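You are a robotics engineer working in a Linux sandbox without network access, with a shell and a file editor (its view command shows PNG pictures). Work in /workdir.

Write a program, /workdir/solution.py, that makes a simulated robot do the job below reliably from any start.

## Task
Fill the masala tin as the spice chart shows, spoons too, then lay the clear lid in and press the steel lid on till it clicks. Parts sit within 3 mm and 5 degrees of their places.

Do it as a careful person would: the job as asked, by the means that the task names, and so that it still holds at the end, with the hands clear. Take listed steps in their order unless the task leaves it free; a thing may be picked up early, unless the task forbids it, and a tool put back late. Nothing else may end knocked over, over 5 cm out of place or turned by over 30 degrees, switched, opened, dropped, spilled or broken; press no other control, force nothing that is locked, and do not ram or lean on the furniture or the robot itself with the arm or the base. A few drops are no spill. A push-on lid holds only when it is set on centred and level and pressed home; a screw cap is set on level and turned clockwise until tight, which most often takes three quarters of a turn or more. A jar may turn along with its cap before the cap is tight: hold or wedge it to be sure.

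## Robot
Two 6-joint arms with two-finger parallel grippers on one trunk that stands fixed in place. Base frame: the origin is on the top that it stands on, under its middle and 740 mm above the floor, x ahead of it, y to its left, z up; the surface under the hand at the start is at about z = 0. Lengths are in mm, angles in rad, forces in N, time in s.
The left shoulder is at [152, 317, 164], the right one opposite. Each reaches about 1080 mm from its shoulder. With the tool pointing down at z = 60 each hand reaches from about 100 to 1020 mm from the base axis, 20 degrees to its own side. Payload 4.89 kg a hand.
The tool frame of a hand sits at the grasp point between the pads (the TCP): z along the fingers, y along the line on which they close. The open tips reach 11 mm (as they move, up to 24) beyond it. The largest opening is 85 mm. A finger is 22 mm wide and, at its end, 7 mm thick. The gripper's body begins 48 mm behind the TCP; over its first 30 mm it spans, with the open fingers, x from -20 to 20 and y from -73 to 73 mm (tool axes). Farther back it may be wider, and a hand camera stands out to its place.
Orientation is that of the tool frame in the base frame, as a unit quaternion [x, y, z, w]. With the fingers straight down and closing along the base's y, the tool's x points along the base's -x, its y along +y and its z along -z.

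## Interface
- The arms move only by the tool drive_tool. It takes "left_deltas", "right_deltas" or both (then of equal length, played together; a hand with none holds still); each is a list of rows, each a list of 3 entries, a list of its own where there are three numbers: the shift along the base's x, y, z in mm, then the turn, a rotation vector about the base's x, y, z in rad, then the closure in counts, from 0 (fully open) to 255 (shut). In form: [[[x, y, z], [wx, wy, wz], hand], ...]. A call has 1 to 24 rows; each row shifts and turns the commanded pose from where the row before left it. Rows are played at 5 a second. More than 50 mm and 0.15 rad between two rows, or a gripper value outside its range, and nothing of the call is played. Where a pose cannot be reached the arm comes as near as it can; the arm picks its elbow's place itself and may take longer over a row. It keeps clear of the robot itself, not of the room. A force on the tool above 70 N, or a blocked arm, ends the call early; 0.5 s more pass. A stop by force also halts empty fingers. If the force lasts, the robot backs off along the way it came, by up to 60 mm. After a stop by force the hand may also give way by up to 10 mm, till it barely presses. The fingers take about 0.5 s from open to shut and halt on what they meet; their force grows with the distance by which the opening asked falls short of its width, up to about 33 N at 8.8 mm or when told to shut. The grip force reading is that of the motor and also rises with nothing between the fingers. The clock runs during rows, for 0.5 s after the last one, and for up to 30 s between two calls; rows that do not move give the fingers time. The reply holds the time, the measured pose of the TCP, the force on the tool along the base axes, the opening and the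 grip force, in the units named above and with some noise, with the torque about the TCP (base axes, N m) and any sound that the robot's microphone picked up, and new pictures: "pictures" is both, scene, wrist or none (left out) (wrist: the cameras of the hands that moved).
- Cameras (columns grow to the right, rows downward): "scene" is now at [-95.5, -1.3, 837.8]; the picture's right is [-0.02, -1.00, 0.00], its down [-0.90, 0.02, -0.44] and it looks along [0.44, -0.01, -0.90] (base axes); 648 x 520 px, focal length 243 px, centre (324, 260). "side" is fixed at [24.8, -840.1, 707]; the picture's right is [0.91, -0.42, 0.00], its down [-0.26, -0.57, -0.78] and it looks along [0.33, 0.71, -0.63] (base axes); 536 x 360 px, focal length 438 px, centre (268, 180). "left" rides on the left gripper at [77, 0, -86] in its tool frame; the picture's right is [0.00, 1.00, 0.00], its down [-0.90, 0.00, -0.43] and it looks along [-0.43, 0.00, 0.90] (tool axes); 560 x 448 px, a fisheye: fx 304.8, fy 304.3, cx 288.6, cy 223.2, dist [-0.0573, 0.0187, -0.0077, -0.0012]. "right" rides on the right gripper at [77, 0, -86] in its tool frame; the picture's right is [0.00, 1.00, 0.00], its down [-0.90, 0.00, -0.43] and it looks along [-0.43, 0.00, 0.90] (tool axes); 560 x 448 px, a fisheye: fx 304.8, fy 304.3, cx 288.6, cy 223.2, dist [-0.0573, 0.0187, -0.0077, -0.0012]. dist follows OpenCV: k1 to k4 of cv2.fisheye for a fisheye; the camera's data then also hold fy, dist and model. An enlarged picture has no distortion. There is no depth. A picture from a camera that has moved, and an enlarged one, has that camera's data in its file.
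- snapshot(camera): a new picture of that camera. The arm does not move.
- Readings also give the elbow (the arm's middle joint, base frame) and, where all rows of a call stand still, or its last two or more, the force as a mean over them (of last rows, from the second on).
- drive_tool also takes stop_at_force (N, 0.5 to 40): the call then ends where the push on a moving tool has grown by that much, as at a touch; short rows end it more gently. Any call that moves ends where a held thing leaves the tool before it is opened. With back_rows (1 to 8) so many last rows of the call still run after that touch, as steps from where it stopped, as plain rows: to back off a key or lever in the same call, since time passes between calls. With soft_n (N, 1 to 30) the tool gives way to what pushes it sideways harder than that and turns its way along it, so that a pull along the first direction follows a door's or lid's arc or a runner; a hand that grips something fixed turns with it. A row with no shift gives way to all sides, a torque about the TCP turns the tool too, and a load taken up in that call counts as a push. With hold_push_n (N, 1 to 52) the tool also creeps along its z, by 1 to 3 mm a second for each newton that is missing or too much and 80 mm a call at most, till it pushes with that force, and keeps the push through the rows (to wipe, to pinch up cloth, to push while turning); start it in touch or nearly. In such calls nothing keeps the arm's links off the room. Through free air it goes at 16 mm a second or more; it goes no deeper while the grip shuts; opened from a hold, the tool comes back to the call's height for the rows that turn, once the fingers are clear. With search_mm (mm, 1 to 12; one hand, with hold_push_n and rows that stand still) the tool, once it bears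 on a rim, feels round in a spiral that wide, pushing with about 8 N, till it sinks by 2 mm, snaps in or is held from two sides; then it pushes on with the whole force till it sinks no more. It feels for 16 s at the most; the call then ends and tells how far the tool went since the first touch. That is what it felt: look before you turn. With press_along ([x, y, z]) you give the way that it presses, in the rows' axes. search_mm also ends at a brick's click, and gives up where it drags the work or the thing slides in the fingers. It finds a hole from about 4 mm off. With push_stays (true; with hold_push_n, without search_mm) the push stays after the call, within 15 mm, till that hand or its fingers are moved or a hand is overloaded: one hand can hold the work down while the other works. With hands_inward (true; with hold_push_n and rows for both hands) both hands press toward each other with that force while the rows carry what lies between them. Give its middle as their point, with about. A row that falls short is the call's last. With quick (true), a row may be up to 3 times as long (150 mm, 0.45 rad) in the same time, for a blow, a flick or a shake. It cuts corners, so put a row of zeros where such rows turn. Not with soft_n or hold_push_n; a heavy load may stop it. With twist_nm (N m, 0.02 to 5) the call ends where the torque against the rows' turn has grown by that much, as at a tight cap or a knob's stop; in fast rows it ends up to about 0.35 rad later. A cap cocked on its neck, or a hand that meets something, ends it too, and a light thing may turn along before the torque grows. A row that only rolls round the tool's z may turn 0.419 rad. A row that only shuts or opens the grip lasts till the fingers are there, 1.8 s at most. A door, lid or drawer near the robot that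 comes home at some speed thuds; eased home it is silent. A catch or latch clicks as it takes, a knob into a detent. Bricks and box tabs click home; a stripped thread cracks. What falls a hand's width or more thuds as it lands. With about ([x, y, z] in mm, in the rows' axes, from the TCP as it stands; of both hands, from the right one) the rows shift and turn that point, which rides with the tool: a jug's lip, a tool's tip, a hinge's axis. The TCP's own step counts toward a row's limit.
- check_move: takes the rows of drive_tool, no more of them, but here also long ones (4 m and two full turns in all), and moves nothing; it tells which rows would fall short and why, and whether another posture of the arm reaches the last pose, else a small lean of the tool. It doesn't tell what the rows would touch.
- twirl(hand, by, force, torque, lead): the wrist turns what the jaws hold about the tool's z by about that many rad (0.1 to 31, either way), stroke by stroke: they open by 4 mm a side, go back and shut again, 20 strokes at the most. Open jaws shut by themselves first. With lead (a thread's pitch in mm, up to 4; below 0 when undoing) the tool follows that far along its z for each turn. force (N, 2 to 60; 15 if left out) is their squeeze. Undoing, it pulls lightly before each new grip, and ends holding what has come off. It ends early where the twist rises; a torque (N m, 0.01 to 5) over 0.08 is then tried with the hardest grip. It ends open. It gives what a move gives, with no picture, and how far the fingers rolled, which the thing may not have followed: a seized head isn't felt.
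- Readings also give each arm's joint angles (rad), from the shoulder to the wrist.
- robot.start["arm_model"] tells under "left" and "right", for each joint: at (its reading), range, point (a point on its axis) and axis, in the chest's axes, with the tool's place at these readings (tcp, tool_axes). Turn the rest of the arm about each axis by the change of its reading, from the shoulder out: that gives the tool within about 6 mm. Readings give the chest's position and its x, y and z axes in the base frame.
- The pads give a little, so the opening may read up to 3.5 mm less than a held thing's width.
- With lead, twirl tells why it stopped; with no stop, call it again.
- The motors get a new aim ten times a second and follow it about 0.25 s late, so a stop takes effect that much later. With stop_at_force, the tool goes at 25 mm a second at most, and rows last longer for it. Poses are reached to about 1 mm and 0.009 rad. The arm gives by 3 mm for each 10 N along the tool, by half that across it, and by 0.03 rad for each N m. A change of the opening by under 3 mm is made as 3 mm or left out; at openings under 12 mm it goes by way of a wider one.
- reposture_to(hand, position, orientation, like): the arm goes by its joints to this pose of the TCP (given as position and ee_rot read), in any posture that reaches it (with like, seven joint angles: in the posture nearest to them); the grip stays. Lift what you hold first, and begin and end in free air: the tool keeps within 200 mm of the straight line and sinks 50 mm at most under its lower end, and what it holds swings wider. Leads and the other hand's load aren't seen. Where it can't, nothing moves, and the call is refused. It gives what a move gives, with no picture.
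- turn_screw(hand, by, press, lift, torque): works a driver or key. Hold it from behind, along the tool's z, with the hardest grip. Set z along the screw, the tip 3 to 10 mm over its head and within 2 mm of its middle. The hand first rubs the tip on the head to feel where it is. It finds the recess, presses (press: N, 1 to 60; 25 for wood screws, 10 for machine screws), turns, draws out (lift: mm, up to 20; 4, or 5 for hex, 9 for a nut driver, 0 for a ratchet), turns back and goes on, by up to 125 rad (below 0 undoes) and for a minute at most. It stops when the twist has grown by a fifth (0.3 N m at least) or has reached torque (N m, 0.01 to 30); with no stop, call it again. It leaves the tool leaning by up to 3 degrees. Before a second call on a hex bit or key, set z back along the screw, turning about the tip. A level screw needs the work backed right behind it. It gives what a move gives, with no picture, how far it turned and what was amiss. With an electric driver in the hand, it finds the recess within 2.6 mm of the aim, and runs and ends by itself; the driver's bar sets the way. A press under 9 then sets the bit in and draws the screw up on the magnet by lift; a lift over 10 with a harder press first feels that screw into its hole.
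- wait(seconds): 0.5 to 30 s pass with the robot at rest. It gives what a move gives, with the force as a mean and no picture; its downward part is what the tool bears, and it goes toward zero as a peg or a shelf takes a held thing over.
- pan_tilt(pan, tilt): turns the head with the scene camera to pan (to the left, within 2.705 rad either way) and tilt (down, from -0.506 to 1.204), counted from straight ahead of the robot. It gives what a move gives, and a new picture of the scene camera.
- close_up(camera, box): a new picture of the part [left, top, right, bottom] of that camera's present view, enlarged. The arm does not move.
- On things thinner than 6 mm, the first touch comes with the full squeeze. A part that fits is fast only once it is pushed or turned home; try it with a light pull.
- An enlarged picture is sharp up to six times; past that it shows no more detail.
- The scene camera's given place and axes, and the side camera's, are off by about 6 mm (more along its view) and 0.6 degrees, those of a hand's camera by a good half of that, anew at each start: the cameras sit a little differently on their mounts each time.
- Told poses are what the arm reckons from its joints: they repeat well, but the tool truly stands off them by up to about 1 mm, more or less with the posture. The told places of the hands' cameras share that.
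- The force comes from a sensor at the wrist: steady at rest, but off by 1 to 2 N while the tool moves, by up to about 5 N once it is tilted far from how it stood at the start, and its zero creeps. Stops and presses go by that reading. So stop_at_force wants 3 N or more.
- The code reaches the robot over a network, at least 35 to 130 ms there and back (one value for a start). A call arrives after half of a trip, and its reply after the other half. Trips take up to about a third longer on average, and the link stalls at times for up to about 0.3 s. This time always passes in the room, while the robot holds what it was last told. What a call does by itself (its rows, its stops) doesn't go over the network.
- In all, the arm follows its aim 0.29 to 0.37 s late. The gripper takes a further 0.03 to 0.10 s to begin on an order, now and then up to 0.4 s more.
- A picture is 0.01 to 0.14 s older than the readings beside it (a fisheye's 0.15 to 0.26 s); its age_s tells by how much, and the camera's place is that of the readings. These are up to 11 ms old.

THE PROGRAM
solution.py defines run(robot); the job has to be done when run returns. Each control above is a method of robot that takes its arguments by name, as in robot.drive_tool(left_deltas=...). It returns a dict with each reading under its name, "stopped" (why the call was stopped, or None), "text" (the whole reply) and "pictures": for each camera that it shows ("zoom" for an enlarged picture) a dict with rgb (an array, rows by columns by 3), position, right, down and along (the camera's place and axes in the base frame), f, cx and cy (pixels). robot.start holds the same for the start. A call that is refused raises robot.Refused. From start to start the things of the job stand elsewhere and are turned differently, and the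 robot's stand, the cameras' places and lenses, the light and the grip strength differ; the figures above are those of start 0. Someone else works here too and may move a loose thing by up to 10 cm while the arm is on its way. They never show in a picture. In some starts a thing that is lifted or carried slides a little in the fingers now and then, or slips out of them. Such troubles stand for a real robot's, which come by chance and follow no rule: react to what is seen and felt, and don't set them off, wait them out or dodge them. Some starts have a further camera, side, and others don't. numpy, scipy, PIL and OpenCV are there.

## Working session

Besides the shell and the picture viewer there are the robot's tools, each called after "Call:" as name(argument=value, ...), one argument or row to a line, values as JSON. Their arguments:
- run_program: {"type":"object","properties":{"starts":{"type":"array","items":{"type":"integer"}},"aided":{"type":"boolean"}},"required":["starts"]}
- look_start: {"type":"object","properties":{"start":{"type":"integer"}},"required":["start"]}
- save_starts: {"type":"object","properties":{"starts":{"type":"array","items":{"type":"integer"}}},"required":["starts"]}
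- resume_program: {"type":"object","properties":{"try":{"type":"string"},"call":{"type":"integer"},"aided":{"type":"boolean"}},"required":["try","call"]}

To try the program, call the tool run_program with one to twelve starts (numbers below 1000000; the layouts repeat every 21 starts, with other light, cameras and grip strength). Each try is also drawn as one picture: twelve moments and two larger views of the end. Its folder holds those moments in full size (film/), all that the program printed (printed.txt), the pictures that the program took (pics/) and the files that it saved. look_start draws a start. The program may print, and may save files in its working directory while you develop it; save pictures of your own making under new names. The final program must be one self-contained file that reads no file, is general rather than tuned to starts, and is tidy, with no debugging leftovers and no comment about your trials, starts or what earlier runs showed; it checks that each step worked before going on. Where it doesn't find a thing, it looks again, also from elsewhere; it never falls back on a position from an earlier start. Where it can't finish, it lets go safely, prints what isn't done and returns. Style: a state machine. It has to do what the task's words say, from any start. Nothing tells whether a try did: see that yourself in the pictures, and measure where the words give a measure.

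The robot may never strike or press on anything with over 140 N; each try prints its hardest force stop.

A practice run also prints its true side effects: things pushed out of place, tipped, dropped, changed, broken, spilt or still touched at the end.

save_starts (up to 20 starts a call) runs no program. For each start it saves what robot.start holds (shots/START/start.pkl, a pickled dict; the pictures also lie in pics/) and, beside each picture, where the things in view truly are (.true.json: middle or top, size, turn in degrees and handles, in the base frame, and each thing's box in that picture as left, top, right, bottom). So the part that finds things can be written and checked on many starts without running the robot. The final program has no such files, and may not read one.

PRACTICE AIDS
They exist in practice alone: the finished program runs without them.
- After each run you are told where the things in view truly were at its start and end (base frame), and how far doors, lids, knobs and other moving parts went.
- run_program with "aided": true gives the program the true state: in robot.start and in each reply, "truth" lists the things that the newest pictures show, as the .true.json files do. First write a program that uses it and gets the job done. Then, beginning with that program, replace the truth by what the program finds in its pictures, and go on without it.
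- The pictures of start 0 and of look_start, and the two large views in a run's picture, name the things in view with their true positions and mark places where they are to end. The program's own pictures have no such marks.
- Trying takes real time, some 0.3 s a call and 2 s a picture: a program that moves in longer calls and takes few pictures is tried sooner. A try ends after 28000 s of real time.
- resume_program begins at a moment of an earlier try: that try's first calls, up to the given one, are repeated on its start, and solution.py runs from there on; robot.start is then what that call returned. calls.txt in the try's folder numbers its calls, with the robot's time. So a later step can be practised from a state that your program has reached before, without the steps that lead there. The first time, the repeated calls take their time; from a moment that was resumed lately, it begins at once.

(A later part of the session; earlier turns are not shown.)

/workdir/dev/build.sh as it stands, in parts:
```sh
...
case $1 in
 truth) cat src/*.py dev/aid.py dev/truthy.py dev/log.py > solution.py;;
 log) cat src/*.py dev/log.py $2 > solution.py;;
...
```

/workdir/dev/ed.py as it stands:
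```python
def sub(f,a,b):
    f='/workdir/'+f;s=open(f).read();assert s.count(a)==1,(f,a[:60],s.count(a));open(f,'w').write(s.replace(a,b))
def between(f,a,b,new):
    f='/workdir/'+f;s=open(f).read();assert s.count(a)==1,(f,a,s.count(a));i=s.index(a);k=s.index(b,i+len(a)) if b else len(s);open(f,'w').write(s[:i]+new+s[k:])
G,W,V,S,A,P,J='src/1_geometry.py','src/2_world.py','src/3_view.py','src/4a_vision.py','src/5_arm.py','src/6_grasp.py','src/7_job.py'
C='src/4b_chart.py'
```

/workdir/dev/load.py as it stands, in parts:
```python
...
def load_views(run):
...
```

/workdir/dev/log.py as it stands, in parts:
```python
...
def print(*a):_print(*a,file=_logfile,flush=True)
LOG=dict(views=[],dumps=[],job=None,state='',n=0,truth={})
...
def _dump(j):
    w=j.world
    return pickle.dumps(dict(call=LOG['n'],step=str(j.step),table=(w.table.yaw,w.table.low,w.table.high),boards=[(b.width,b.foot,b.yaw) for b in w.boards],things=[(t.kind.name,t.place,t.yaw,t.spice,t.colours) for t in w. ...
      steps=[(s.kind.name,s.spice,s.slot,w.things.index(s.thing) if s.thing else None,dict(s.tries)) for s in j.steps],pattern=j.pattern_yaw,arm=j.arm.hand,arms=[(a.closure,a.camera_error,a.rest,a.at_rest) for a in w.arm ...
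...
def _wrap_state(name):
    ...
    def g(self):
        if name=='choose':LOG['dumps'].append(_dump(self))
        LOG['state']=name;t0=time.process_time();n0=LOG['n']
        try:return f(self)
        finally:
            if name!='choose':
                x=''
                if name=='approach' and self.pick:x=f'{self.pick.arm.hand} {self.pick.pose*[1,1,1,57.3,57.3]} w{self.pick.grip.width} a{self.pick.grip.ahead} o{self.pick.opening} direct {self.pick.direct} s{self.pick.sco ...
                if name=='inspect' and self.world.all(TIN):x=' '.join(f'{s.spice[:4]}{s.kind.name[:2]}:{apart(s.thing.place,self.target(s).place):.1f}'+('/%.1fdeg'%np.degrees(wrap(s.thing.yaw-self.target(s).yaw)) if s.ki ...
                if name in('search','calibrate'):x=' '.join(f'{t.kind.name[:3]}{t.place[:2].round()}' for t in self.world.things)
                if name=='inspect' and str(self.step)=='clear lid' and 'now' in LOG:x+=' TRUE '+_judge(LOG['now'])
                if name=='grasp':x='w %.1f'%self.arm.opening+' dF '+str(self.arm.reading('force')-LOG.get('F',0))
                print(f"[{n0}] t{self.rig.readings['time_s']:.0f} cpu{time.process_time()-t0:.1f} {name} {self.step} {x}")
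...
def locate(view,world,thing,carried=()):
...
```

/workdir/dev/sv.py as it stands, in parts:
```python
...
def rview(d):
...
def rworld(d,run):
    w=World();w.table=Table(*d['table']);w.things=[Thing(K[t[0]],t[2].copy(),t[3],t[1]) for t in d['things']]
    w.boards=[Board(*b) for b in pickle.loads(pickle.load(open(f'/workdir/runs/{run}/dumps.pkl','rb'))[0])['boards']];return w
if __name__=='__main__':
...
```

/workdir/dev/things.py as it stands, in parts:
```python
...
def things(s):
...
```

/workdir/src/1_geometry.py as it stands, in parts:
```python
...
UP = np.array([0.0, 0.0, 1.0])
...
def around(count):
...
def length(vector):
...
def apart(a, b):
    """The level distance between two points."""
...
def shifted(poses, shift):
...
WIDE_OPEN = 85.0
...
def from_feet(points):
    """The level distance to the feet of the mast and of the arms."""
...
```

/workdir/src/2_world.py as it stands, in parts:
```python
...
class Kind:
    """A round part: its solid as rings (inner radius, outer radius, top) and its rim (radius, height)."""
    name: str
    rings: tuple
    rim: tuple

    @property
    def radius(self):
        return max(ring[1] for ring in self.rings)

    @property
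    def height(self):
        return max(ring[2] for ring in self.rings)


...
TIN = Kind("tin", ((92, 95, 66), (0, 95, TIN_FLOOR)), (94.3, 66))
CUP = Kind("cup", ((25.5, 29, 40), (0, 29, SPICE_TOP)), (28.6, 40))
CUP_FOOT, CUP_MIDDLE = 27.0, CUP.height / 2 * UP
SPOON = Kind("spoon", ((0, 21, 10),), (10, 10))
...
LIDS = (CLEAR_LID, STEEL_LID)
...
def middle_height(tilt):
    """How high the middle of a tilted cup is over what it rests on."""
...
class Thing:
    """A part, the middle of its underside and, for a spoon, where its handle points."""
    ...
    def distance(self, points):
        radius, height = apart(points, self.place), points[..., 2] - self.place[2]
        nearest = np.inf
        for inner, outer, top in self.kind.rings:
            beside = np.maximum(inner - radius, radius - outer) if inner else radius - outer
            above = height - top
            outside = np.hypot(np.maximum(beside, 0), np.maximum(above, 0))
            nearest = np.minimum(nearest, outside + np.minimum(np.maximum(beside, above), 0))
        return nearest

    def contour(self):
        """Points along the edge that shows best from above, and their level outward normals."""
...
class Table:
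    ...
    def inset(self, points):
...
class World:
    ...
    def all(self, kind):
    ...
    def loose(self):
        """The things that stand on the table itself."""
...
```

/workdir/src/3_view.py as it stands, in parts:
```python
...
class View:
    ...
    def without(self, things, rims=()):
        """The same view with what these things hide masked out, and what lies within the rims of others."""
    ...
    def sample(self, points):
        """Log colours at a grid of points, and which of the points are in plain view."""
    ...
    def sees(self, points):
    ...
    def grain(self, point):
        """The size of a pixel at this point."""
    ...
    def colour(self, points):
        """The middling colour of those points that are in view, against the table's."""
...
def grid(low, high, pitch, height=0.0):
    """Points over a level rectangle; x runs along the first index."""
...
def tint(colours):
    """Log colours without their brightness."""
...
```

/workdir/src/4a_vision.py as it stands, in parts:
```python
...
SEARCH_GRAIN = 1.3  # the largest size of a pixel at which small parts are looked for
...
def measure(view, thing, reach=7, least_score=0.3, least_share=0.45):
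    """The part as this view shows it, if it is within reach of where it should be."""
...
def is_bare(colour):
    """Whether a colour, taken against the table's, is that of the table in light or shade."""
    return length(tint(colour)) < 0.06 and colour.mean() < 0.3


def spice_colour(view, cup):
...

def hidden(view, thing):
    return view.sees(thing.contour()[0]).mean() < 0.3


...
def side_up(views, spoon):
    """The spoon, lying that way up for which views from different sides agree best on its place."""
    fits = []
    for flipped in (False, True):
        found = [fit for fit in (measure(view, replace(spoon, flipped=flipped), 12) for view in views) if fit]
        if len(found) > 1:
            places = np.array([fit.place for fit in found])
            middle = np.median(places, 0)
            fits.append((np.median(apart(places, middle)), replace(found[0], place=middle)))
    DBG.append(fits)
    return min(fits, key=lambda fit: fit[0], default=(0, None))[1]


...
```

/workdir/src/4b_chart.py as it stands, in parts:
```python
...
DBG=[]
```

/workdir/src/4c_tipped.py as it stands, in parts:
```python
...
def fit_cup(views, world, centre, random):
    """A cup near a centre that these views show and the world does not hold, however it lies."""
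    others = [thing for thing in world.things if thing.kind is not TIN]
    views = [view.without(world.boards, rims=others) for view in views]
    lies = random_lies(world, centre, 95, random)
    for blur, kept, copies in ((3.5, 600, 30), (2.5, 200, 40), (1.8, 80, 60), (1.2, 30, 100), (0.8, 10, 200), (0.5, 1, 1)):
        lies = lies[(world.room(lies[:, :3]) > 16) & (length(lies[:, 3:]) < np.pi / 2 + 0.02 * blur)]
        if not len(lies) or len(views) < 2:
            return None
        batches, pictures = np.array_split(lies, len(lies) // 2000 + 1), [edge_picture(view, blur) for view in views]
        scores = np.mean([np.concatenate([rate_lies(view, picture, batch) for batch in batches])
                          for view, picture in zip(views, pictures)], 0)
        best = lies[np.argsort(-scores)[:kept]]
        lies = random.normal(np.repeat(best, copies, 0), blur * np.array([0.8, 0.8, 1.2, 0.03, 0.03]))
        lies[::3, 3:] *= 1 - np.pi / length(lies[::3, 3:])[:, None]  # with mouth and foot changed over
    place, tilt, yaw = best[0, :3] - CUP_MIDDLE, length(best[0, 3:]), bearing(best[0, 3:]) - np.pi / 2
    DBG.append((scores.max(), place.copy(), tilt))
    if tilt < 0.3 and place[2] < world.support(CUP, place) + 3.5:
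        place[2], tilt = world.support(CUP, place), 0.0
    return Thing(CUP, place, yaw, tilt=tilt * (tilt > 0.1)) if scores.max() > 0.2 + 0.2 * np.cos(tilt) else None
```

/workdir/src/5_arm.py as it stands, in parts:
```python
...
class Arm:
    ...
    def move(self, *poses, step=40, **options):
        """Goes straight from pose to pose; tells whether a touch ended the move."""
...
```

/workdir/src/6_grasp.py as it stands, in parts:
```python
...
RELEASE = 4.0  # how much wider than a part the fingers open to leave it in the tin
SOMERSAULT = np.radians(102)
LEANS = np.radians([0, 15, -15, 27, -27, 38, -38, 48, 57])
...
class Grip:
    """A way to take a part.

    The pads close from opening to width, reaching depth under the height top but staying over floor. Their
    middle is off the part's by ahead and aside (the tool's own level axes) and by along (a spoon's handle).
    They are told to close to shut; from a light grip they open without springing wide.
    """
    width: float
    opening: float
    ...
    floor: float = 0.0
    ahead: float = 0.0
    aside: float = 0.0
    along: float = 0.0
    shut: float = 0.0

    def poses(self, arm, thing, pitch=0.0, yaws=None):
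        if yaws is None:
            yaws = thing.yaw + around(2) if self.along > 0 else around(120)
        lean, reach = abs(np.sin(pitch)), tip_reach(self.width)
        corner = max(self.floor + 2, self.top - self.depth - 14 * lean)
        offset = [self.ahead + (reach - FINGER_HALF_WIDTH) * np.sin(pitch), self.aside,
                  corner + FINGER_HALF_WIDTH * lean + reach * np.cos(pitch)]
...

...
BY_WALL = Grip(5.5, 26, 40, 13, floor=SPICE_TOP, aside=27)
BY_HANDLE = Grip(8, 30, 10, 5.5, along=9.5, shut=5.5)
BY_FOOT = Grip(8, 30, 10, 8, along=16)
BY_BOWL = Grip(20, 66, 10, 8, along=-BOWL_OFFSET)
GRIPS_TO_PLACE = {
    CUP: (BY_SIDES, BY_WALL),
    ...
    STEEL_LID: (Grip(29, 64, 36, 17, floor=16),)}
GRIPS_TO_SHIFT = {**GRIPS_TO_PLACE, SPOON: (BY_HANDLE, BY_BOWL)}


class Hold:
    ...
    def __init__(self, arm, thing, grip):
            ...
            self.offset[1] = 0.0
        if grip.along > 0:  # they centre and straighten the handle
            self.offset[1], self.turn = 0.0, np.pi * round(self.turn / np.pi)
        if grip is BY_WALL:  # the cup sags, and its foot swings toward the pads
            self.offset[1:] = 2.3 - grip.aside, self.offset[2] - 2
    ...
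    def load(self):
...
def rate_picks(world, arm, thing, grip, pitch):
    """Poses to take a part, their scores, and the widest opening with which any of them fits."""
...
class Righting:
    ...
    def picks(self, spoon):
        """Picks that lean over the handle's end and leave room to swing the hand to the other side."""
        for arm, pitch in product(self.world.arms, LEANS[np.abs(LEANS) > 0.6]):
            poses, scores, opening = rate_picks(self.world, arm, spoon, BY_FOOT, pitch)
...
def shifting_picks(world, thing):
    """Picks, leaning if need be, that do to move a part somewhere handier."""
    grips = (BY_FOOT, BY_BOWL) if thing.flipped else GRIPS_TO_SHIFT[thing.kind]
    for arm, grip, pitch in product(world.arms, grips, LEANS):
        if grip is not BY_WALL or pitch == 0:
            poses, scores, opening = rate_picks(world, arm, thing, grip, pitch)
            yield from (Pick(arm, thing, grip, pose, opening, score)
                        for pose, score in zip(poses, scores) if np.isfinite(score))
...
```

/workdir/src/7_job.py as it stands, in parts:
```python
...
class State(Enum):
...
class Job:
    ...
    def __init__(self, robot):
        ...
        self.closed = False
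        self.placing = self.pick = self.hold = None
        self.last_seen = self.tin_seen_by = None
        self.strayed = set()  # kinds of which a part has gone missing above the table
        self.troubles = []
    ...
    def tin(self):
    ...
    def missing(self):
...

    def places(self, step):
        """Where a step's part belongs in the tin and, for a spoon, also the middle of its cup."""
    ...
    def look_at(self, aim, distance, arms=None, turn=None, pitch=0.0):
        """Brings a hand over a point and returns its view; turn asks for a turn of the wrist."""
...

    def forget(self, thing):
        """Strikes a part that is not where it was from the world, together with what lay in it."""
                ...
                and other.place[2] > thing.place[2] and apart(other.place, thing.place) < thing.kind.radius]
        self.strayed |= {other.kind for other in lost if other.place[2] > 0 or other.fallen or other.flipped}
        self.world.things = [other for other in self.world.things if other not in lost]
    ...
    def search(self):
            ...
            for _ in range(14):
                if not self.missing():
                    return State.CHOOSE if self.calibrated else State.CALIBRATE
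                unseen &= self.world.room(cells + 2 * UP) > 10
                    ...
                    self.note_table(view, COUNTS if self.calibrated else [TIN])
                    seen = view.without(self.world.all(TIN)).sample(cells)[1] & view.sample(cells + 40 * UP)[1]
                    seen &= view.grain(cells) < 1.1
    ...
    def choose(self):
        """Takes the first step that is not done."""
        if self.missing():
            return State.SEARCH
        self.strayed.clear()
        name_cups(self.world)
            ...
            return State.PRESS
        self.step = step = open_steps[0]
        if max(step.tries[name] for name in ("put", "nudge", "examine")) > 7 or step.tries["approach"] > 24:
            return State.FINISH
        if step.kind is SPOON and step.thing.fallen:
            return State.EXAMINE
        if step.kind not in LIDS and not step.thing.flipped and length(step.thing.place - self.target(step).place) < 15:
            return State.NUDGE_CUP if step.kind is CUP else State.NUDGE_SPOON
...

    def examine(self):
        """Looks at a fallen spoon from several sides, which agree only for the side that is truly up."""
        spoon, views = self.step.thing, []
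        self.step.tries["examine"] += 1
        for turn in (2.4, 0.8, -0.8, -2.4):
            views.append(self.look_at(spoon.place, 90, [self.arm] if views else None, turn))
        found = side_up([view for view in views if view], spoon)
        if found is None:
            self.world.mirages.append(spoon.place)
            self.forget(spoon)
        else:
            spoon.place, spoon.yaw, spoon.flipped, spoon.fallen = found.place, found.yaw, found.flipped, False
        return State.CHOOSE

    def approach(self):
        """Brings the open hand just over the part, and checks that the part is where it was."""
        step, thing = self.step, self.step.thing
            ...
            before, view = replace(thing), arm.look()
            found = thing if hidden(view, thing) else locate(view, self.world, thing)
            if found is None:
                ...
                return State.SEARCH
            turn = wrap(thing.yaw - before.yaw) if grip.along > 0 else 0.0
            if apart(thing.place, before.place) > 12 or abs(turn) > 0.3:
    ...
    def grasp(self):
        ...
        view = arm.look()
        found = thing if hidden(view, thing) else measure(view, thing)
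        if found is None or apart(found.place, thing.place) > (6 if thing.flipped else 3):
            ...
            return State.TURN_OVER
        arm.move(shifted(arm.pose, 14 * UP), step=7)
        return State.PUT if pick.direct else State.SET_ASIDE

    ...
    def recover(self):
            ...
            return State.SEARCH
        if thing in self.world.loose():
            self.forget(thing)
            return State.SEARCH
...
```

```bash
cd /workdir/dev && python3 - <<'E'
from ed import *
T='src/4c_tipped.py'
sub(T,'scores.max() > 0.2 + 0.2 * np.cos(tilt)','scores.max() > 0.19 + 0.08 * np.cos(tilt)')
open('/workdir/'+T,'a').write('''

def odd_spots(view, world):
    """Places on the table where something about as large as a cup shows that the world does not hold."""
    points = grid(view.position - 300, view.position + 300, 4, CUP.height)
    colours, seen = view.without(world.things + world.boards).sample(points)
    seen &= (view.grain(points) < SEARCH_GRAIN) & (world.table.inset(points) > 40) & (from_feet(points) > 20)
    odd = seen & ~is_bare(0.7 * (cv2.GaussianBlur(colours, None, 1) - view.table_colour))
    return points[ndimage.uniform_filter(odd.astype(float), 7) > 0.8] * [1, 1, 0]
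''')
sub(S,'return length(tint(colour)) < 0.06 and colour.mean() < 0.3','return (length(tint(colour)) < 0.06) & (colour.mean(-1) < 0.3)')
sub(S,'''def hidden(view, thing):
    return view.sees(thing.contour()[0]).mean() < 0.3''','''def measurable(view, thing):
    return not thing.tilt and view.sees(thing.contour()[0]).mean() > 0.3''')
sub(J,'thing if hidden(view, thing) else locate(view, self.world, thing)','locate(view, self.world, thing) if measurable(view, thing) else thing')
sub(J,'thing if hidden(view, thing) else measure(view, thing)','measure(view, thing) if measurable(view, thing) else thing')
sub(W,'for inner, outer, top in self.kind.rings:','for inner, outer, top in TIPPED_RINGS if self.tilt else self.kind.rings:')
sub(W,'CUP_FOOT, CUP_MIDDLE = 27.0, CUP.height / 2 * UP','CUP_FOOT, CUP_MIDDLE, TIPPED_RINGS = 27.0, CUP.height / 2 * UP, ((0, 35, 55),)')
sub(P,'''    middle is off the part's by ahead and aside (the tool's own level axes) and by along (a spoon's handle).
    They are told to close to shut; from a light grip they open without springing wide.
''','''    middle is off the part's by aside (along the tool's y) and by along (toward the part's yaw). turn is the
    hand's yaw against the part's, where that matters. They are told to close to shut; from a light grip they
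    open without springing wide.
''')
sub(P,'''    ahead: float = 0.0
    aside: float = 0.0
    along: float = 0.0
''','''    aside: float = 0.0
    along: float = 0.0
    turn: float = None
''')
sub(P,'yaws = thing.yaw + around(2) if self.along > 0 else around(120)','yaws = around(120) if self.turn is None else thing.yaw + self.turn + around(2)')
sub(P,'[self.ahead + (reach','[(reach')
sub(P,'along=9.5, shut','along=9.5, turn=0, shut')
sub(P,'along=16)','along=16, turn=0)')
sub(P,'''GRIPS_TO_PLACE = {''','''BY_ENDS = Grip(40, 66, 49, 18, turn=np.pi / 2)
GRIPS_TO_PLACE = {''')
sub(P,'''GRIPS_TO_SHIFT = {**GRIPS_TO_PLACE, SPOON: (BY_HANDLE, BY_BOWL)}
''','''

def grips_to_shift(thing):
    if thing.tilt:
        return [BY_ENDS] + [Grip(56, WIDE_OPEN, 55, 43 - shift * np.cos(thing.tilt), along=shift * np.sin(thing.tilt), turn=0)
                            for shift in (0, 7, -7, 14)]
    if thing.kind is SPOON:
        return BY_FOOT if thing.flipped else BY_HANDLE, BY_BOWL
    return GRIPS_TO_PLACE[thing.kind]


def righting_swing(poses, cup):
    """The change of pitch that brings a tipped cup, taken with such a pose, as near upright as the hand can lean."""
    swing = -cup.tilt * np.cos(poses[..., 3] - cup.yaw)
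    return np.clip(swing, np.minimum(-0.66 - poses[..., 4], 0), np.maximum(0.84 - poses[..., 4], 0))
''')
sub(P,'''        if grip.along > 0:  # they centre and straighten the handle
            self.offset[1], self.turn = 0.0, np.pi * round(self.turn / np.pi)
''','''        if grip.turn == 0:  # they centre and straighten the handle
            self.offset[1], self.turn = 0.0, np.pi * round(self.turn / np.pi)
        if thing.tilt:  # it is set down with the hand swung over
            swing = righting_swing(pose, thing)
            middle = Rotation.from_rotvec([0, swing, 0]).apply(self.offset + CUP_MIDDLE)
            self.offset, self.pitch = middle - middle_height(thing.tilt - abs(swing)) * UP, self.pitch + swing
''')
sub(P,'''    grips = (BY_FOOT, BY_BOWL) if thing.flipped else GRIPS_TO_SHIFT[thing.kind]
    for arm, grip, pitch in product(world.arms, grips, LEANS):
        if grip is not BY_WALL or pitch == 0:
            poses, scores, opening = rate_picks(world, arm, thing, grip, pitch)
''','''    for arm, grip, pitch in product(world.arms, grips_to_shift(thing), LEANS):
        if grip is not BY_WALL or pitch == 0:
            poses, scores, opening = rate_picks(world, arm, thing, grip, pitch)
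            scores -= 25 * np.maximum(thing.tilt - np.abs(righting_swing(poses, thing)) - 0.2, 0)
''')
sub(P,'SOMERSAULT = np.radians(102)','SOMERSAULT = np.radians(114)')
sub(P,'product(self.world.arms, LEANS[np.abs(LEANS) > 0.6])','product(self.world.arms, np.radians([-38, -48, 48, 57]))')
sub(J,'if grip.along > 0 else 0.0','if grip.turn is not None else 0.0')
sub(J,'''        arm.move(shifted(arm.pose, 14 * UP), step=7)
''','''        in_tin = apart(thing.place, self.tin.place) < TIN.radius
        arm.move(shifted(arm.pose, max(14, in_tin * (TIN.height + 12 + 15 * np.sin(thing.tilt) - thing.place[2])) * UP), step=7)
''')
between(J,'''    def examine(self):''','''    def approach(self):''','''    def examine(self):
        """Looks at a fallen part from several sides, to learn how it has landed."""
        thing, views = self.fallen()[0], []
        aim, distance, pitch = (thing.place + 30 * UP, 120, -0.35) if thing.kind is CUP else (thing.place, 90, 0.0)
        for turn in (2.4, 0.8, -0.8, -2.4):
            view = self.look_at(aim, distance, [self.arm] if views else None, turn, pitch)
            views += [view] if view else []
        self.forget(thing)
        found = fit_cup(views, self.world, aim, self.rig.random) if thing.kind is CUP else side_up(views, thing)
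        if found is None:
            self.world.mirages.append(thing.place)
        else:
            self.world.things.append(found)
        return State.CHOOSE if len(self.world.mirages) < 12 else State.FINISH

''')
sub(S,'replace(found[0], place=middle)','replace(found[0], place=middle, fallen=False)')
sub(T,'''    return Thing(CUP, place, yaw, tilt=tilt * (tilt > 0.1)) if scores.max() > 0.19 + 0.08 * np.cos(tilt) else None
''','''    cup = Thing(CUP, place, yaw, tilt=tilt * (tilt > 0.1))
    cup.colours = [np.zeros(3)] if cup.tilt else [spice_colour(view, cup) for view in views]
    return cup if scores.max() > 0.19 + 0.08 * np.cos(tilt) else None
''')
sub(J,'''    def places(self, step):''','''    def fallen(self):
        return [thing for thing in self.world.things if thing.fallen and thing.kind in (CUP, SPOON)]

    def places(self, step):''')
sub(J,'''        if self.missing():
            return State.SEARCH
        self.strayed.clear()''','''        if self.fallen():
            return State.EXAMINE
        if self.missing():
            return State.SEARCH
        self.strayed.clear()''')
sub(J,'''        self.step = step = open_steps[0]
        if max(step.tries[name] for name in ("put", "nudge", "examine")) > 7 or step.tries["approach"] > 24:
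            return State.FINISH
        if step.kind is SPOON and step.thing.fallen:
            return State.EXAMINE
        if step.kind not in LIDS and not step.thing.flipped and length''','''        self.step = step = max(open_steps, key=lambda step: step.thing.upset)
        if max(step.tries["put"], step.tries["nudge"]) > 7 or step.tries["approach"] > 24:
            return State.FINISH
        if step.kind not in LIDS and not step.thing.upset and length''')
sub(W,'''    @property
    def rim_height(self):''','''    @property
    def upset(self):
        return self.flipped or self.tilt > 0

    @property
    def rim_height(self):''')
sub(J,'other.place[2] > 0 or other.fallen or other.flipped}','other.place[2] > 0 or other.fallen or other.upset}')
sub(J,'''                if not self.missing():
                    return State.CHOOSE if''','''                if self.fallen() or not self.missing():
                    return State.CHOOSE if''')
sub(J,'''                    seen = view.without(self.world.all(TIN))''','''                    self.suspect_cup(view)
                    seen = view.without(self.world.all(TIN))''')
sub(J,'''    def forget(self, thing):''','''    def suspect_cup(self, view):
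        """Marks the likeliest place at which a strayed cup may lie tipped over, to be examined."""
        if CUP in self.strayed and CUP in self.missing() and TIN not in self.missing() and not self.fallen():
            places = [place for place in (self.tin.place, *odd_spots(view, self.world))
                      if all(apart(place, mirage) > 50 for mirage in self.world.mirages)]
            places.sort(key=lambda place: apart(place, self.last_seen))
            self.world.things += [Thing(CUP, place, colours=[np.zeros(3)], fallen=True) for place in places[:1]]

    def forget(self, thing):''')
sub(J,'''        self.hold = None

    def set_aside''','''        thing.fallen, self.hold = thing.tilt > 0, None

    def set_aside''')
sub(J,'''        if thing in self.world.loose():
            self.forget(thing)''','''        if thing and (thing.upset or thing in self.world.loose()):
            self.forget(thing)''')
sub('dev/log.py',' a{self.pick.grip.ahead}',' a{self.pick.grip.along:.0f}')
sub('dev/log.py',"                if name=='grasp'","""                if name=='examine':t=self.world.things[-1];x=f'{t} {t.place} yaw {np.degrees(t.yaw):.0f} tilt {np.degrees(t.tilt):.0f} {t.flipped} {DBG[-1][0] if t.kind is CUP else ""} mir {len(self.world.mirages)} true '+str([(o['centre'],o['tilt']) for o in LOG.get('now',[]) if apart(np.array(o['centre']),t.place)<25])
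                if name=='grasp'""")
sub('dev/log.py',"things=[(t.kind.name,t.place,t.yaw,t.spice,t.colours) for","things=[(t.kind.name,t.place,t.yaw,t.spice,t.colours,t.misses,t.fallen,t.flipped,t.tilt) for")
E
cat > t_odd.py <<'E'
from sv import *
np.set_printoptions(suppress=True,precision=0,linewidth=220)
for r,n,t,g in pickle.load(open('tip.pkl','rb')):
    c=np.array(t['centre']);w=rworld(g[0],r)
    if t['tilt']<3 or apart(c,w.all(TIN)[0].place)<95:continue
    print(r,n,[int((apart(odd_spots(rview(d),w),c)<45).sum()) for d in g])
for r in ('042_start37','042_start43'):
  for d in load_views(r):
    if d['state']=='search' and d['step']!='None' and d['i']<150:
        w=rworld(d,r);p=odd_spots(rview(d),w);u=[]
        for x in p:
            if all(apart(x,y)>50 for y in u):u.append(x)
        if u:print(d['i'],*[x[:2] for x in u],end='; ')
  print()
E
python3 t_odd.py
```

```text
043_start34 turmeric cup [63, 101, 82, 18, 0, 92, 48, 101]
043_start39 coriander cup [20, 8, 3, 45, 46, 15, 21, 50]
043_start41 turmeric cup [0, 34, 0, 0, 0, 42, 10, 0]
043_start45 turmeric cup [0, 19, 0, 14, 79, 23, 23, 9]
043_start45 chilli cup [24, 8, 0, 6, 46, 0, 28, 22]
42 [227.  27.]; 44 [219.  22.]; 47 [205.  14.] [489. 310.] [509. 358.] [541. 318.] [557. 374.]; 49 [ 26. 321.] [ 78. 317.]; 51 [214.  39.] [470. 291.] [502. 331.]; 53 [224.  27.]; 55 [220.  14.]; 57 [212.  22.] [636. -62.]; 58 [232.  22.]; 59 [ 44. 310.]; 60 [213.  40.] [473. 304.] [489. 244.] [513. 336.] [521. 284.] [557. 360.] [565. 308.]; 64 [211.  32.] [503. 336.] [547. 360.]; 66 [223.  26.]; 72 [216.  39.] [472. 299.] [488. 247.] [508. 335.] [524. 283.] [552. 359.] [568. 311.]; 73 [224.  27.]; 74 [217.  11.] [505. 311.] [521. 359.] [557. 319.]; 75 [-124.  335.] [-112.  275.] [ 40. 315.]; 78 [221.  24.]; 80 [213.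  20.]; 81 [221.   4.]; 83 [222.  45.]; 86 [500. 328.] [540. 360.]; 88 [213.  21.]; 92 [221.  20.]; 113 [30. 88.]; 116 [520.  88.] [536.  32.] [552. -36.] [568.  72.] [580.   8.] [600. -60.] [624. -16.] [652. -64.]; 118 [555. -39.] [603. -59.]; 120 [ -31. -149.] [ -15. -101.]; 121 [503. 332.] [547. 356.]; 129 [ 589. -254.] [ 597. -398.] [ 645. -418.]; 135 [605. -60.]; 141 [553. -46.]; 
39 [338. 344.]; 72 [ 77. 193.]; 107 [550. 237.] [554. 289.] [590. 325.] [598. 253.] [630. 293.] [642. 229.]; 119 [ 513. -220.] [ 553. -256.] [ 585. -216.]; 120 [585. 240.] [593. 176.] [629. 212.]; 127 [561. 239.] [565. 291.] [617. 283.]; 128 [618. 399.] [642. 347.]; 130 [521. 254.]; 135 [591. 575.] [599. 627.] [639. 591.] [647. 643.]; 
```

```bash
cd /workdir && wc -l src/*.py dev/*.py dev/*.sh && cat dev/build.sh && cat src/1_geometry.py src/2_world.py
```

```text
   195 src/1_geometry.py
   226 src/2_world.py
   139 src/3_view.py
   256 src/4a_vision.py
    76 src/4b_chart.py
    73 src/4c_tipped.py
   244 src/5_arm.py
   264 src/6_grasp.py
   648 src/7_job.py
    12 dev/aid.py
    38 dev/base.py
    34 dev/calib.py
     6 dev/ed.py
    47 dev/fitself.py
    22 dev/kin0.py
    13 dev/lay.py
    25 dev/load.py
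   109 dev/log.py
    12 dev/mont.py
    16 dev/patch.py
     5 dev/resume.py
    25 dev/room.py
     9 dev/showv.py
    20 dev/sv.py
    16 dev/t1.py
    11 dev/t_R.py
    18 dev/t_bias.py
    19 dev/t_bias2.py
    13 dev/t_boards.py
    23 dev/t_col.py
    17 dev/t_cups.py
    46 dev/t_est.py
    14 dev/t_est2.py
    15 dev/t_kind.py
    13 dev/t_kind2.py
    40 dev/t_measure.py
    14 dev/t_odd.py
    37 dev/t_plan.py
    26 dev/t_prof.py
    20 dev/t_rel.py
    23 dev/t_route.py
     7 dev/t_route2.py
     6 dev/t_scene.py
    16 dev/t_spoon.py
    13 dev/t_spoon2.py
    26 dev/t_stock.py
    10 dev/t_table.py
    19 dev/t_tin.py
    13 dev/t_tip.py
    21 dev/t_tip0.py
     7 dev/things.py
    13 dev/tile.py
     5 dev/trace.py
    30 dev/truthy.py
    13 dev/why.py
    51 dev/x.py
    26 dev/x_collect.py
    15 dev/x_drag.py
    25 dev/x_drop.py
    26 dev/x_env.py
    16 dev/x_helix.py
     9 dev/build.sh
     2 dev/lg.sh
     3 dev/xd.sh
  3251 total
#!/bin/bash
# build.sh truth | log | final
cd /workdir
case $1 in
 truth) cat src/*.py dev/aid.py dev/truthy.py dev/log.py > solution.py;;
 log) cat src/*.py dev/log.py $2 > solution.py;;
 final) cat src/*.py > solution.py;;
esac
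python3 -m py_compile solution.py && wc -l solution.py
"""Fills a masala tin as its spice chart shows, lays the clear lid in and presses the steel lid on.

Lengths are in mm, angles in rad. A pose is [x, y, z, yaw, pitch]: the fingers always close along a
level line, and with pitch 0 they point straight down.
"""
import re
from collections import Counter
from contextlib import contextmanager
from copy import copy
from dataclasses import dataclass, field, replace
from enum import Enum, auto
from functools import cached_property, partial
from itertools import product

import cv2
import numpy as np
from scipy import ndimage
from scipy.optimize import least_squares, linear_sum_assignment
from scipy.signal import fftconvolve
from scipy.spatial.transform import Rotation


class Trouble(Exception):
    """A step did not work."""


# ---------------------------------------------------------------------------------- geometry

UP = np.array([0.0, 0.0, 1.0])


def heading(angle):
    """The level unit vector at this angle from the base's x."""
    return np.stack([np.cos(angle), np.sin(angle), np.zeros_like(angle)], -1)


def bearing(vector):
    return np.arctan2(vector[..., 1], vector[..., 0])


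def wrap(angle):
    return (angle + np.pi) % (2 * np.pi) - np.pi


def around(count):
    return np.arange(count) * 2 * np.pi / count


def length(vector):
    return np.sqrt(np.einsum("...i,...i", vector, vector))


def apart(a, b):
    """The level distance between two points."""
    return np.hypot(a[..., 0] - b[..., 0], a[..., 1] - b[..., 1])


def to_segment(points, start, end):
    along = end - start
    share = np.clip(((points - start) * along).sum(-1) / (along * along).sum(-1), 0, 1)
    return length(points - start - share[..., None] * along)


def turned(vector, angle):
    """The vector turned about the vertical."""
    return vector[0] * heading(angle) + vector[1] * heading(angle + np.pi / 2) + vector[2] * UP


def tool_axes(poses):
    """The tool's x, y and z as the columns of a matrix."""
    ahead, pitch = heading(poses[..., 3]), poses[..., 4, None]
    x = np.sin(pitch) * UP - np.cos(pitch) * ahead
    z = -np.cos(pitch) * UP - np.sin(pitch) * ahead
    return np.stack([x, np.cross(z, x), z], -1)


def shifted(poses, shift):
    moved = np.array(poses, float)
    moved[..., :3] += shift
    return moved


def backed_off(poses, distance):
    return shifted(poses, -np.asarray(distance)[..., None] * tool_axes(poses)[..., 2])


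def steps_along(path, step, turn):
    """Poses along a chain of poses, without its first, at most a step and a turn apart."""
    poses = []
    for a, b in zip(path, path[1:]):
        count = int(max(length(b[:3] - a[:3]) / step, length(b[3:] - a[3:]) / turn)) + 1
        poses.append(np.linspace(a, b, count + 1)[1:])
    return np.concatenate(poses)


# ---------------------------------------------------------------------------------- the robot's body

SIDES = {"left": 1, "right": -1}
SHOULDERS = {hand: np.array([60.0, 420 * side, 164]) for hand, side in SIDES.items()}
WIDE_OPEN = 85.0
FINGER_HALF_WIDTH = 11.0
FINGER_OUTLINE = (  # height over the tip, distance from the pad's face, half width
    [(height, out, FINGER_HALF_WIDTH) for height in (0, 12, 24, 37) for out in (0, 7)]
    + [(height, 13.4, 7) for height in (7, 17, 28, 39)] + [(44, 22, 12), (51, 32, 14)])
UPPER_ARM, FOREARM, WRIST_OFFSET, WRIST_LINK, WRIST_TO_TCP = 425, 392, 134, 100, 242
MAST = [(np.array(a, float), np.array(b, float), radius) for a, b, radius in (
    ([-10, 0, 0], [-165, 0, 620], 32), ([0, 0, -20], [0, 0, 15], 60), ([-100, 0, 95], [55, 0, 95], 22))]


def from_feet(points):
    """The level distance to the feet of the mast and of the arms."""
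    return np.min([apart(points, UP) - 55] + [apart(points, shoulder) - 70 for shoulder in SHOULDERS.values()], 0)


def tip_reach(opening):
    """How far the fingertips stand beyond the TCP."""
    return np.interp(opening, [0, 20, 40, 58, 70, WIDE_OPEN], [24, 24, 22.5, 19.4, 16.2, 11])


def finger_points(opening):
    """Points on the fingers' surfaces, in the tool frame."""
    return np.array([[x * half_width, side * (opening / 2 + out), tip_reach(opening) - height]
                     for x, side, (height, out, half_width) in product((-1, 0, 1), (-1, 1), FINGER_OUTLINE)])


def hand_spheres(opening):
    """Spheres round the gripper's links, body and camera: rows of centre (tool frame) and radius."""
    links = [[0, side * y, z, 18] for side in (-1, 1) for y, z in (
        (19 + opening / 2, -38), (35 + 0.3 * opening, -55), (50 + opening / 10, -75))]
    return np.array(links + [[0, 0, -z, 40] for z in (88, 112, 136, 160)] + [[72, 0, -95, 26]], float)


def sight_line(distance):
    """Points from a hand's camera most of the way to a point so far beyond the TCP, in the tool frame."""
    return np.linspace([77, 0, -60], [0, 0, distance], 12)[:-3]


class Skeleton:
    """One arm's links for a batch of poses, with the elbow up."""

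    def __init__(self, hand, poses):
        poses = np.atleast_2d(poses)
        self.tcp, self.axes = poses[:, :3], tool_axes(poses)
        side, pointing = SIDES[hand], self.axes[..., 2]
        shoulder = np.tile(SHOULDERS[hand], (len(poses), 1))
        wrist = self.tcp - WRIST_TO_TCP * pointing
        radius, towards = apart(wrist, shoulder), bearing(wrist - shoulder)
        self.pan = towards + side * np.arcsin(np.minimum(1, WRIST_OFFSET / radius))
        ahead, leftward = heading(self.pan), heading(self.pan + np.pi / 2)
        offset = -side * leftward
        link = np.cross(pointing, leftward)
        link /= length(link)[:, None]
        bend = wrist - WRIST_LINK * link
        out, rise = ((bend - shoulder) * ahead).sum(1), bend[:, 2] - shoulder[:, 2]
        span = np.hypot(out, rise)
        cosine = (UPPER_ARM ** 2 + span ** 2 - FOREARM ** 2) / (2 * UPPER_ARM * span)
        lift = (np.arctan2(rise, out) + np.arccos(np.clip(cosine, -1, 1)))[:, None]
        elbow = shoulder + UPPER_ARM * (np.cos(lift) * ahead + np.sin(lift) * UP)
        spare_turn = np.pi - np.abs(self.pan - poses[:, 3])
        self.in_reach = ((radius > WRIST_OFFSET + 30) & (span < UPPER_ARM + FOREARM - 25)
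                         & (np.abs(towards) < 2.4) & (spare_turn * np.cos(poses[:, 4]) > 0.15))
        self.links = {
            "base": (shoulder - 200 * UP, shoulder + 20 * UP, 65),
            "housing": (shoulder + 38 * offset, shoulder + 158 * offset, 62),
            "upper arm": (shoulder + 138 * offset, elbow + 138 * offset, 58),
            "elbow": (elbow + 158 * offset, elbow, 62),
            "forearm": (elbow, bend - 127 * offset, 48),
            "wrist 1": (bend - 147 * offset, bend - 7 * offset, 42),
            "wrist 2": (bend - 15 * link, bend + 110 * link, 42),
            "wrist 3": (wrist - 20 * pointing, wrist + 70 * pointing, 42)}

    def from_tool(self, points):
        return self.tcp[:, None] + points @ self.axes.transpose(0, 2, 1)

    def spheres(self, *names):
        """Centres and radii of spheres strung along these links."""
        centres = [np.linspace(*self.links[name][:2], 5, axis=1) for name in names]
        return np.concatenate(centres, 1), np.repeat([self.links[name][2] for name in names], 5)

    def capsules(self, opening):
        """The whole arm at its first pose, as rows of start, end and radius."""
        y, tip = opening / 2 + 4, tip_reach(opening) - 3
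        parts = [([0, 0, -88], [0, 0, -170], 42), ([30, 0, -110], [72, 0, -95], 26)]
        for side in (-1, 1):
            parts += [([x, side * y, tip], [x, side * y, tip - 34], 5) for x in (-7.5, 0, 7.5)]
            parts += [([0, side * (y + 6), tip - 9], [0, side * (y + 7), -30], 10),
                      ([0, side * (y + 14), -38], [0, side * 50, -80], 22),
                      ([0, side * (y + 6), -40], [0, 0, -75], 22)]
        hand = [(*self.from_tool(np.array([a, b], float))[0], radius) for a, b, radius in parts]
        return [(a[0], b[0], radius) for a, b, radius in self.links.values()] + hand


def twist(hand, poses):
    """How far the wrist is turned from the middle of its range."""
    return Skeleton(hand, poses).pan - poses[..., 3]


# ---------------------------------------------------------------------------------- the things

@dataclass(frozen=True)
class Kind:
    """A round part: its solid as rings (inner radius, outer radius, top) and its rim (radius, height)."""
    name: str
    rings: tuple
    rim: tuple

    @property
    def radius(self):
        return max(ring[1] for ring in self.rings)

    @property
    def height(self):
        return max(ring[2] for ring in self.rings)


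TIN_FLOOR, SPICE_TOP, RING_RADIUS = 4.0, 24.0, 60.5
BOWL_OFFSET, HANDLE_HALF_WIDTH = 11.0, 4.0
TIN = Kind("tin", ((92, 95, 66), (0, 95, TIN_FLOOR)), (94.3, 66))
CUP = Kind("cup", ((25.5, 29, 40), (0, 29, SPICE_TOP)), (28.6, 40))
CUP_FOOT, CUP_MIDDLE, TIPPED_RINGS = 27.0, CUP.height / 2 * UP, ((0, 35, 55),)
SPOON = Kind("spoon", ((0, 21, 10),), (10, 10))
CLEAR_LID = Kind("clear lid", ((0, 90.5, 3), (0, 9, 18)), (91, 4))
STEEL_LID = Kind("steel lid", ((0, 99, 16), (0, 15, 36)), (94.7, 14.8))
LIDS = (CLEAR_LID, STEEL_LID)
COUNTS = {STEEL_LID: 1, TIN: 1, CLEAR_LID: 1, CUP: 7, SPOON: 2}
SEATS = {(TIN, CUP): TIN_FLOOR, (CUP, SPOON): SPICE_TOP,  # how high a part sits in another
         (TIN, CLEAR_LID): TIN_FLOOR + CUP.height, (TIN, STEEL_LID): 54.0}


def middle_height(tilt):
    """How high the middle of a tilted cup is over what it rests on."""
    return CUP.height / 2 * np.cos(tilt) + CUP_FOOT * np.sin(tilt)


def play(host, kind):
    """How far off the middle of a host a part can be and still count as in it."""
    return max(host.radius - kind.radius, 0) + 12


@dataclass(eq=False)
class Thing:
    """A part, the middle of its underside and, for a spoon, where its handle points."""
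    kind: Kind
    place: np.ndarray
    yaw: float = 0.0
    spice: str = ""
    colours: list = field(default_factory=list)  # of its spice against the table, one for each sighting
    misses: int = 0  # how many views in a row have not borne it out
    fallen: bool = False  # it is not known yet which way up it has landed
    flipped: bool = False
    tilt: float = 0.0  # of a cup toward its yaw; its place is then as if it stood upright about the same middle

    def __str__(self):
        return f"{self.spice} {self.kind.name}".strip()

    @property
    def upset(self):
        return self.flipped or self.tilt > 0

    @property
    def rim_height(self):
        return 2.0 if self.flipped else self.kind.rim[1]

    def distance(self, points):
        radius, height = apart(points, self.place), points[..., 2] - self.place[2]
        nearest = np.inf
        for inner, outer, top in TIPPED_RINGS if self.tilt else self.kind.rings:
            beside = np.maximum(inner - radius, radius - outer) if inner else radius - outer
            above = height - top
            outside = np.hypot(np.maximum(beside, 0), np.maximum(above, 0))
            nearest = np.minimum(nearest, outside + np.minimum(np.maximum(beside, above), 0))
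        return nearest

    def contour(self):
        """Points along the edge that shows best from above, and their level outward normals."""
        radius, height = self.kind.rim[0], self.rim_height
        normals = heading(around(int(40 + radius)))
        if self.kind is not SPOON:
            return self.place + radius * normals + height * UP, normals
        bowl = heading(np.linspace(0.7, 2 * np.pi - 0.7, 24))
        sides = [[along, side * HANDLE_HALF_WIDTH, 0, 0, side, 0] for along in range(1, 20, 2) for side in (-1, 1)]
        end = [[SPOON.radius, across, 0, 1, 0, 0] for across in (-2, 0, 2)]
        points, normals = np.hsplit(np.vstack([np.hstack([radius * bowl - [BOWL_OFFSET, 0, 0], bowl]), sides, end]), 2)
        turn = Rotation.from_rotvec(self.yaw * UP)
        return self.place + turn.apply(points) + height * UP, turn.apply(normals)

    def circle(self, radius, height):
        return self.place + radius * heading(around(24)) + height * UP

    def outline(self):
        """Points round the part's widest ring."""
        _, radius, top = self.kind.rings[0]
        ring = self.place + radius * heading(around(int(10 + radius / 4)))
        return np.concatenate([ring, ring + top * UP])


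@dataclass(eq=False)
class Board:
    """A sheet on a stand that leans back: the middle of its lower edge, and the way its back points."""
    HEIGHT, DEPTH, LEAN = 268.0, 193.0, 0.49
    width: float
    foot: np.ndarray
    yaw: float

    def point(self, right, up):
        """The place on the sheet so far to the right of its middle and so far up from its lower edge."""
        slope = np.sin(self.LEAN) * heading(self.yaw) + np.cos(self.LEAN) * UP
        return self.foot + np.multiply.outer(right, heading(self.yaw - np.pi / 2)) + np.multiply.outer(up, slope)

    def corners(self, margin=0.0):
        right, top = self.width / 2 + margin, self.HEIGHT / np.cos(self.LEAN) + margin
        return self.point(np.array([-right, right, right, -right]), np.array([-margin, -margin, top, top]))

    def outline(self):
        return np.concatenate([self.corners(3), self.corners(3)[:2] + self.DEPTH * heading(self.yaw)])

    def distance(self, points):
        deep, right = (points - self.foot) @ heading(self.yaw), (points - self.foot) @ heading(self.yaw - np.pi / 2)
        before = points[..., 2] * np.sin(self.LEAN) - deep * np.cos(self.LEAN)
        beside = np.abs(right) - self.width / 2
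        facing = np.maximum.reduce([before, -deep, deep - self.DEPTH, points[..., 2] - self.HEIGHT])
        return np.hypot(np.maximum(beside, 0), np.maximum(facing, 0)) + np.minimum(np.maximum(beside, facing), 0)


@dataclass(eq=False)
class Table:
    """The table's top: the way it faces, and its near right and far left corners along its own axes."""
    WALL_GAP = 90.0
    yaw: float
    low: np.ndarray
    high: np.ndarray

    def own(self, points):
        return points @ heading(self.yaw + np.array([0, np.pi / 2])).T

    def inset(self, points):
        own = self.own(points)
        return np.minimum(own - self.low, self.high - own).min(-1)

    def reach_under(self, boards):
        """Widens the top to where boards that hide it stand."""
        self.high = np.max([self.high] + [self.own(board.corners()).max(0) for board in boards], 0)

    def distance(self, points):
        """To the walls that stand beyond its far and left edges."""
        return (self.high + self.WALL_GAP - self.own(points)).min(-1)


class World:
    """What the robot knows of its surroundings."""

    def __init__(self):
        self.table, self.boards, self.things, self.arms = None, [], [], []
        self.mirages = []  # places where a part was thought to lie, but did not

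    def all(self, kind):
        return [thing for thing in self.things if thing.kind is kind]

    def loose(self):
        """The things that stand on the table itself."""
        return [thing for thing in self.things if thing.place[2] == 0]

    @contextmanager
    def changed(self, removed, added=()):
        """The world for a while with some things taken out and others put in."""
        things, self.things = self.things, [thing for thing in self.things if thing not in removed] + list(added)
        try:
            yield
        finally:
            self.things = things

    def support(self, kind, place):
        """The height of what a part of this kind stands on at a place."""
        return max([0.0] + [host.place[2] + SEATS[host.kind, kind] for host in self.things
                            if (host.kind, kind) in SEATS and apart(place, host.place) < play(host.kind, kind)])

    def could_hold(self, thing):
        """Whether a part could lie there without cutting through the robot or the wall of another part."""
        if sum(apart(thing.place, place) < 15 for place in self.mirages) > 1:
            return False
        points = thing.contour()[0]
        walls = [apart(points, other.place) - other.kind.rim[0] for other in self.things
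                 if other.kind in (TIN, CUP) and other.place[2] + other.kind.height > thing.place[2] + 14]
        return from_feet(points).min() > -5 and not any(wall.min() < -5 and wall.max() > 3 for wall in walls)

    def room(self, points, skip=()):
        """How far points are from the walls, the boards and the things."""
        gaps = [self.table.distance(points)] + [board.distance(points) - 8 for board in self.boards]
        return np.min(gaps + [thing.distance(points) for thing in self.things if thing not in skip], 0)

    def margins(self, arm, poses, opening, load=None, skip=()):
        """For each pose, the room left to the surroundings and the room left to the robot itself.

        load holds points of a carried thing in the tool frame.
        """
        body = Skeleton(arm.hand, poses)
        count = len(body.tcp)
        solid = finger_points(opening) if load is None else np.concatenate([finger_points(opening), load])
        spheres = hand_spheres(opening)
        solid, hand = body.from_tool(solid), body.from_tool(spheres[:, :3])
        wrist, wrist_radii = body.spheres("wrist 1", "wrist 2", "wrist 3")
        upper, upper_radii = body.spheres("upper arm", "elbow", "forearm")
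        front, front_radii = np.concatenate([hand, wrist], 1), np.r_[spheres[:, 3], wrist_radii]
        whole, whole_radii = np.concatenate([front, upper], 1), np.r_[front_radii, upper_radii]

        room = [self.room(solid, skip), self.room(front, skip) - front_radii,
                self.room(upper, self.things) - upper_radii, front[..., 2] - front_radii + 8]
        own = [np.where(body.in_reach, np.inf, -100.0).reshape(count, 1)]
        for name in ("base", "housing", "upper arm"):
            start, end, radius = body.links[name]
            own.append(to_segment(solid, start[:, None], end[:, None]) - radius - 22)
            own.append(to_segment(front, start[:, None], end[:, None]) - front_radii - radius - 32)
        for start, end, radius in MAST:
            own.append(to_segment(solid, start, end) - radius)
            own.append(to_segment(whole, start, end) - whole_radii - radius)
        for other in self.arms:
            if other is not arm:
                for start, end, radius in other.at_rest[:10]:
                    own.append(to_segment(whole, start, end) - whole_radii - radius - 35)
                own.append(to_segment(solid, *other.at_rest[0][:2]) - 90)
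        return np.concatenate(room, 1).min(1), np.concatenate(own, 1).min(1)
```

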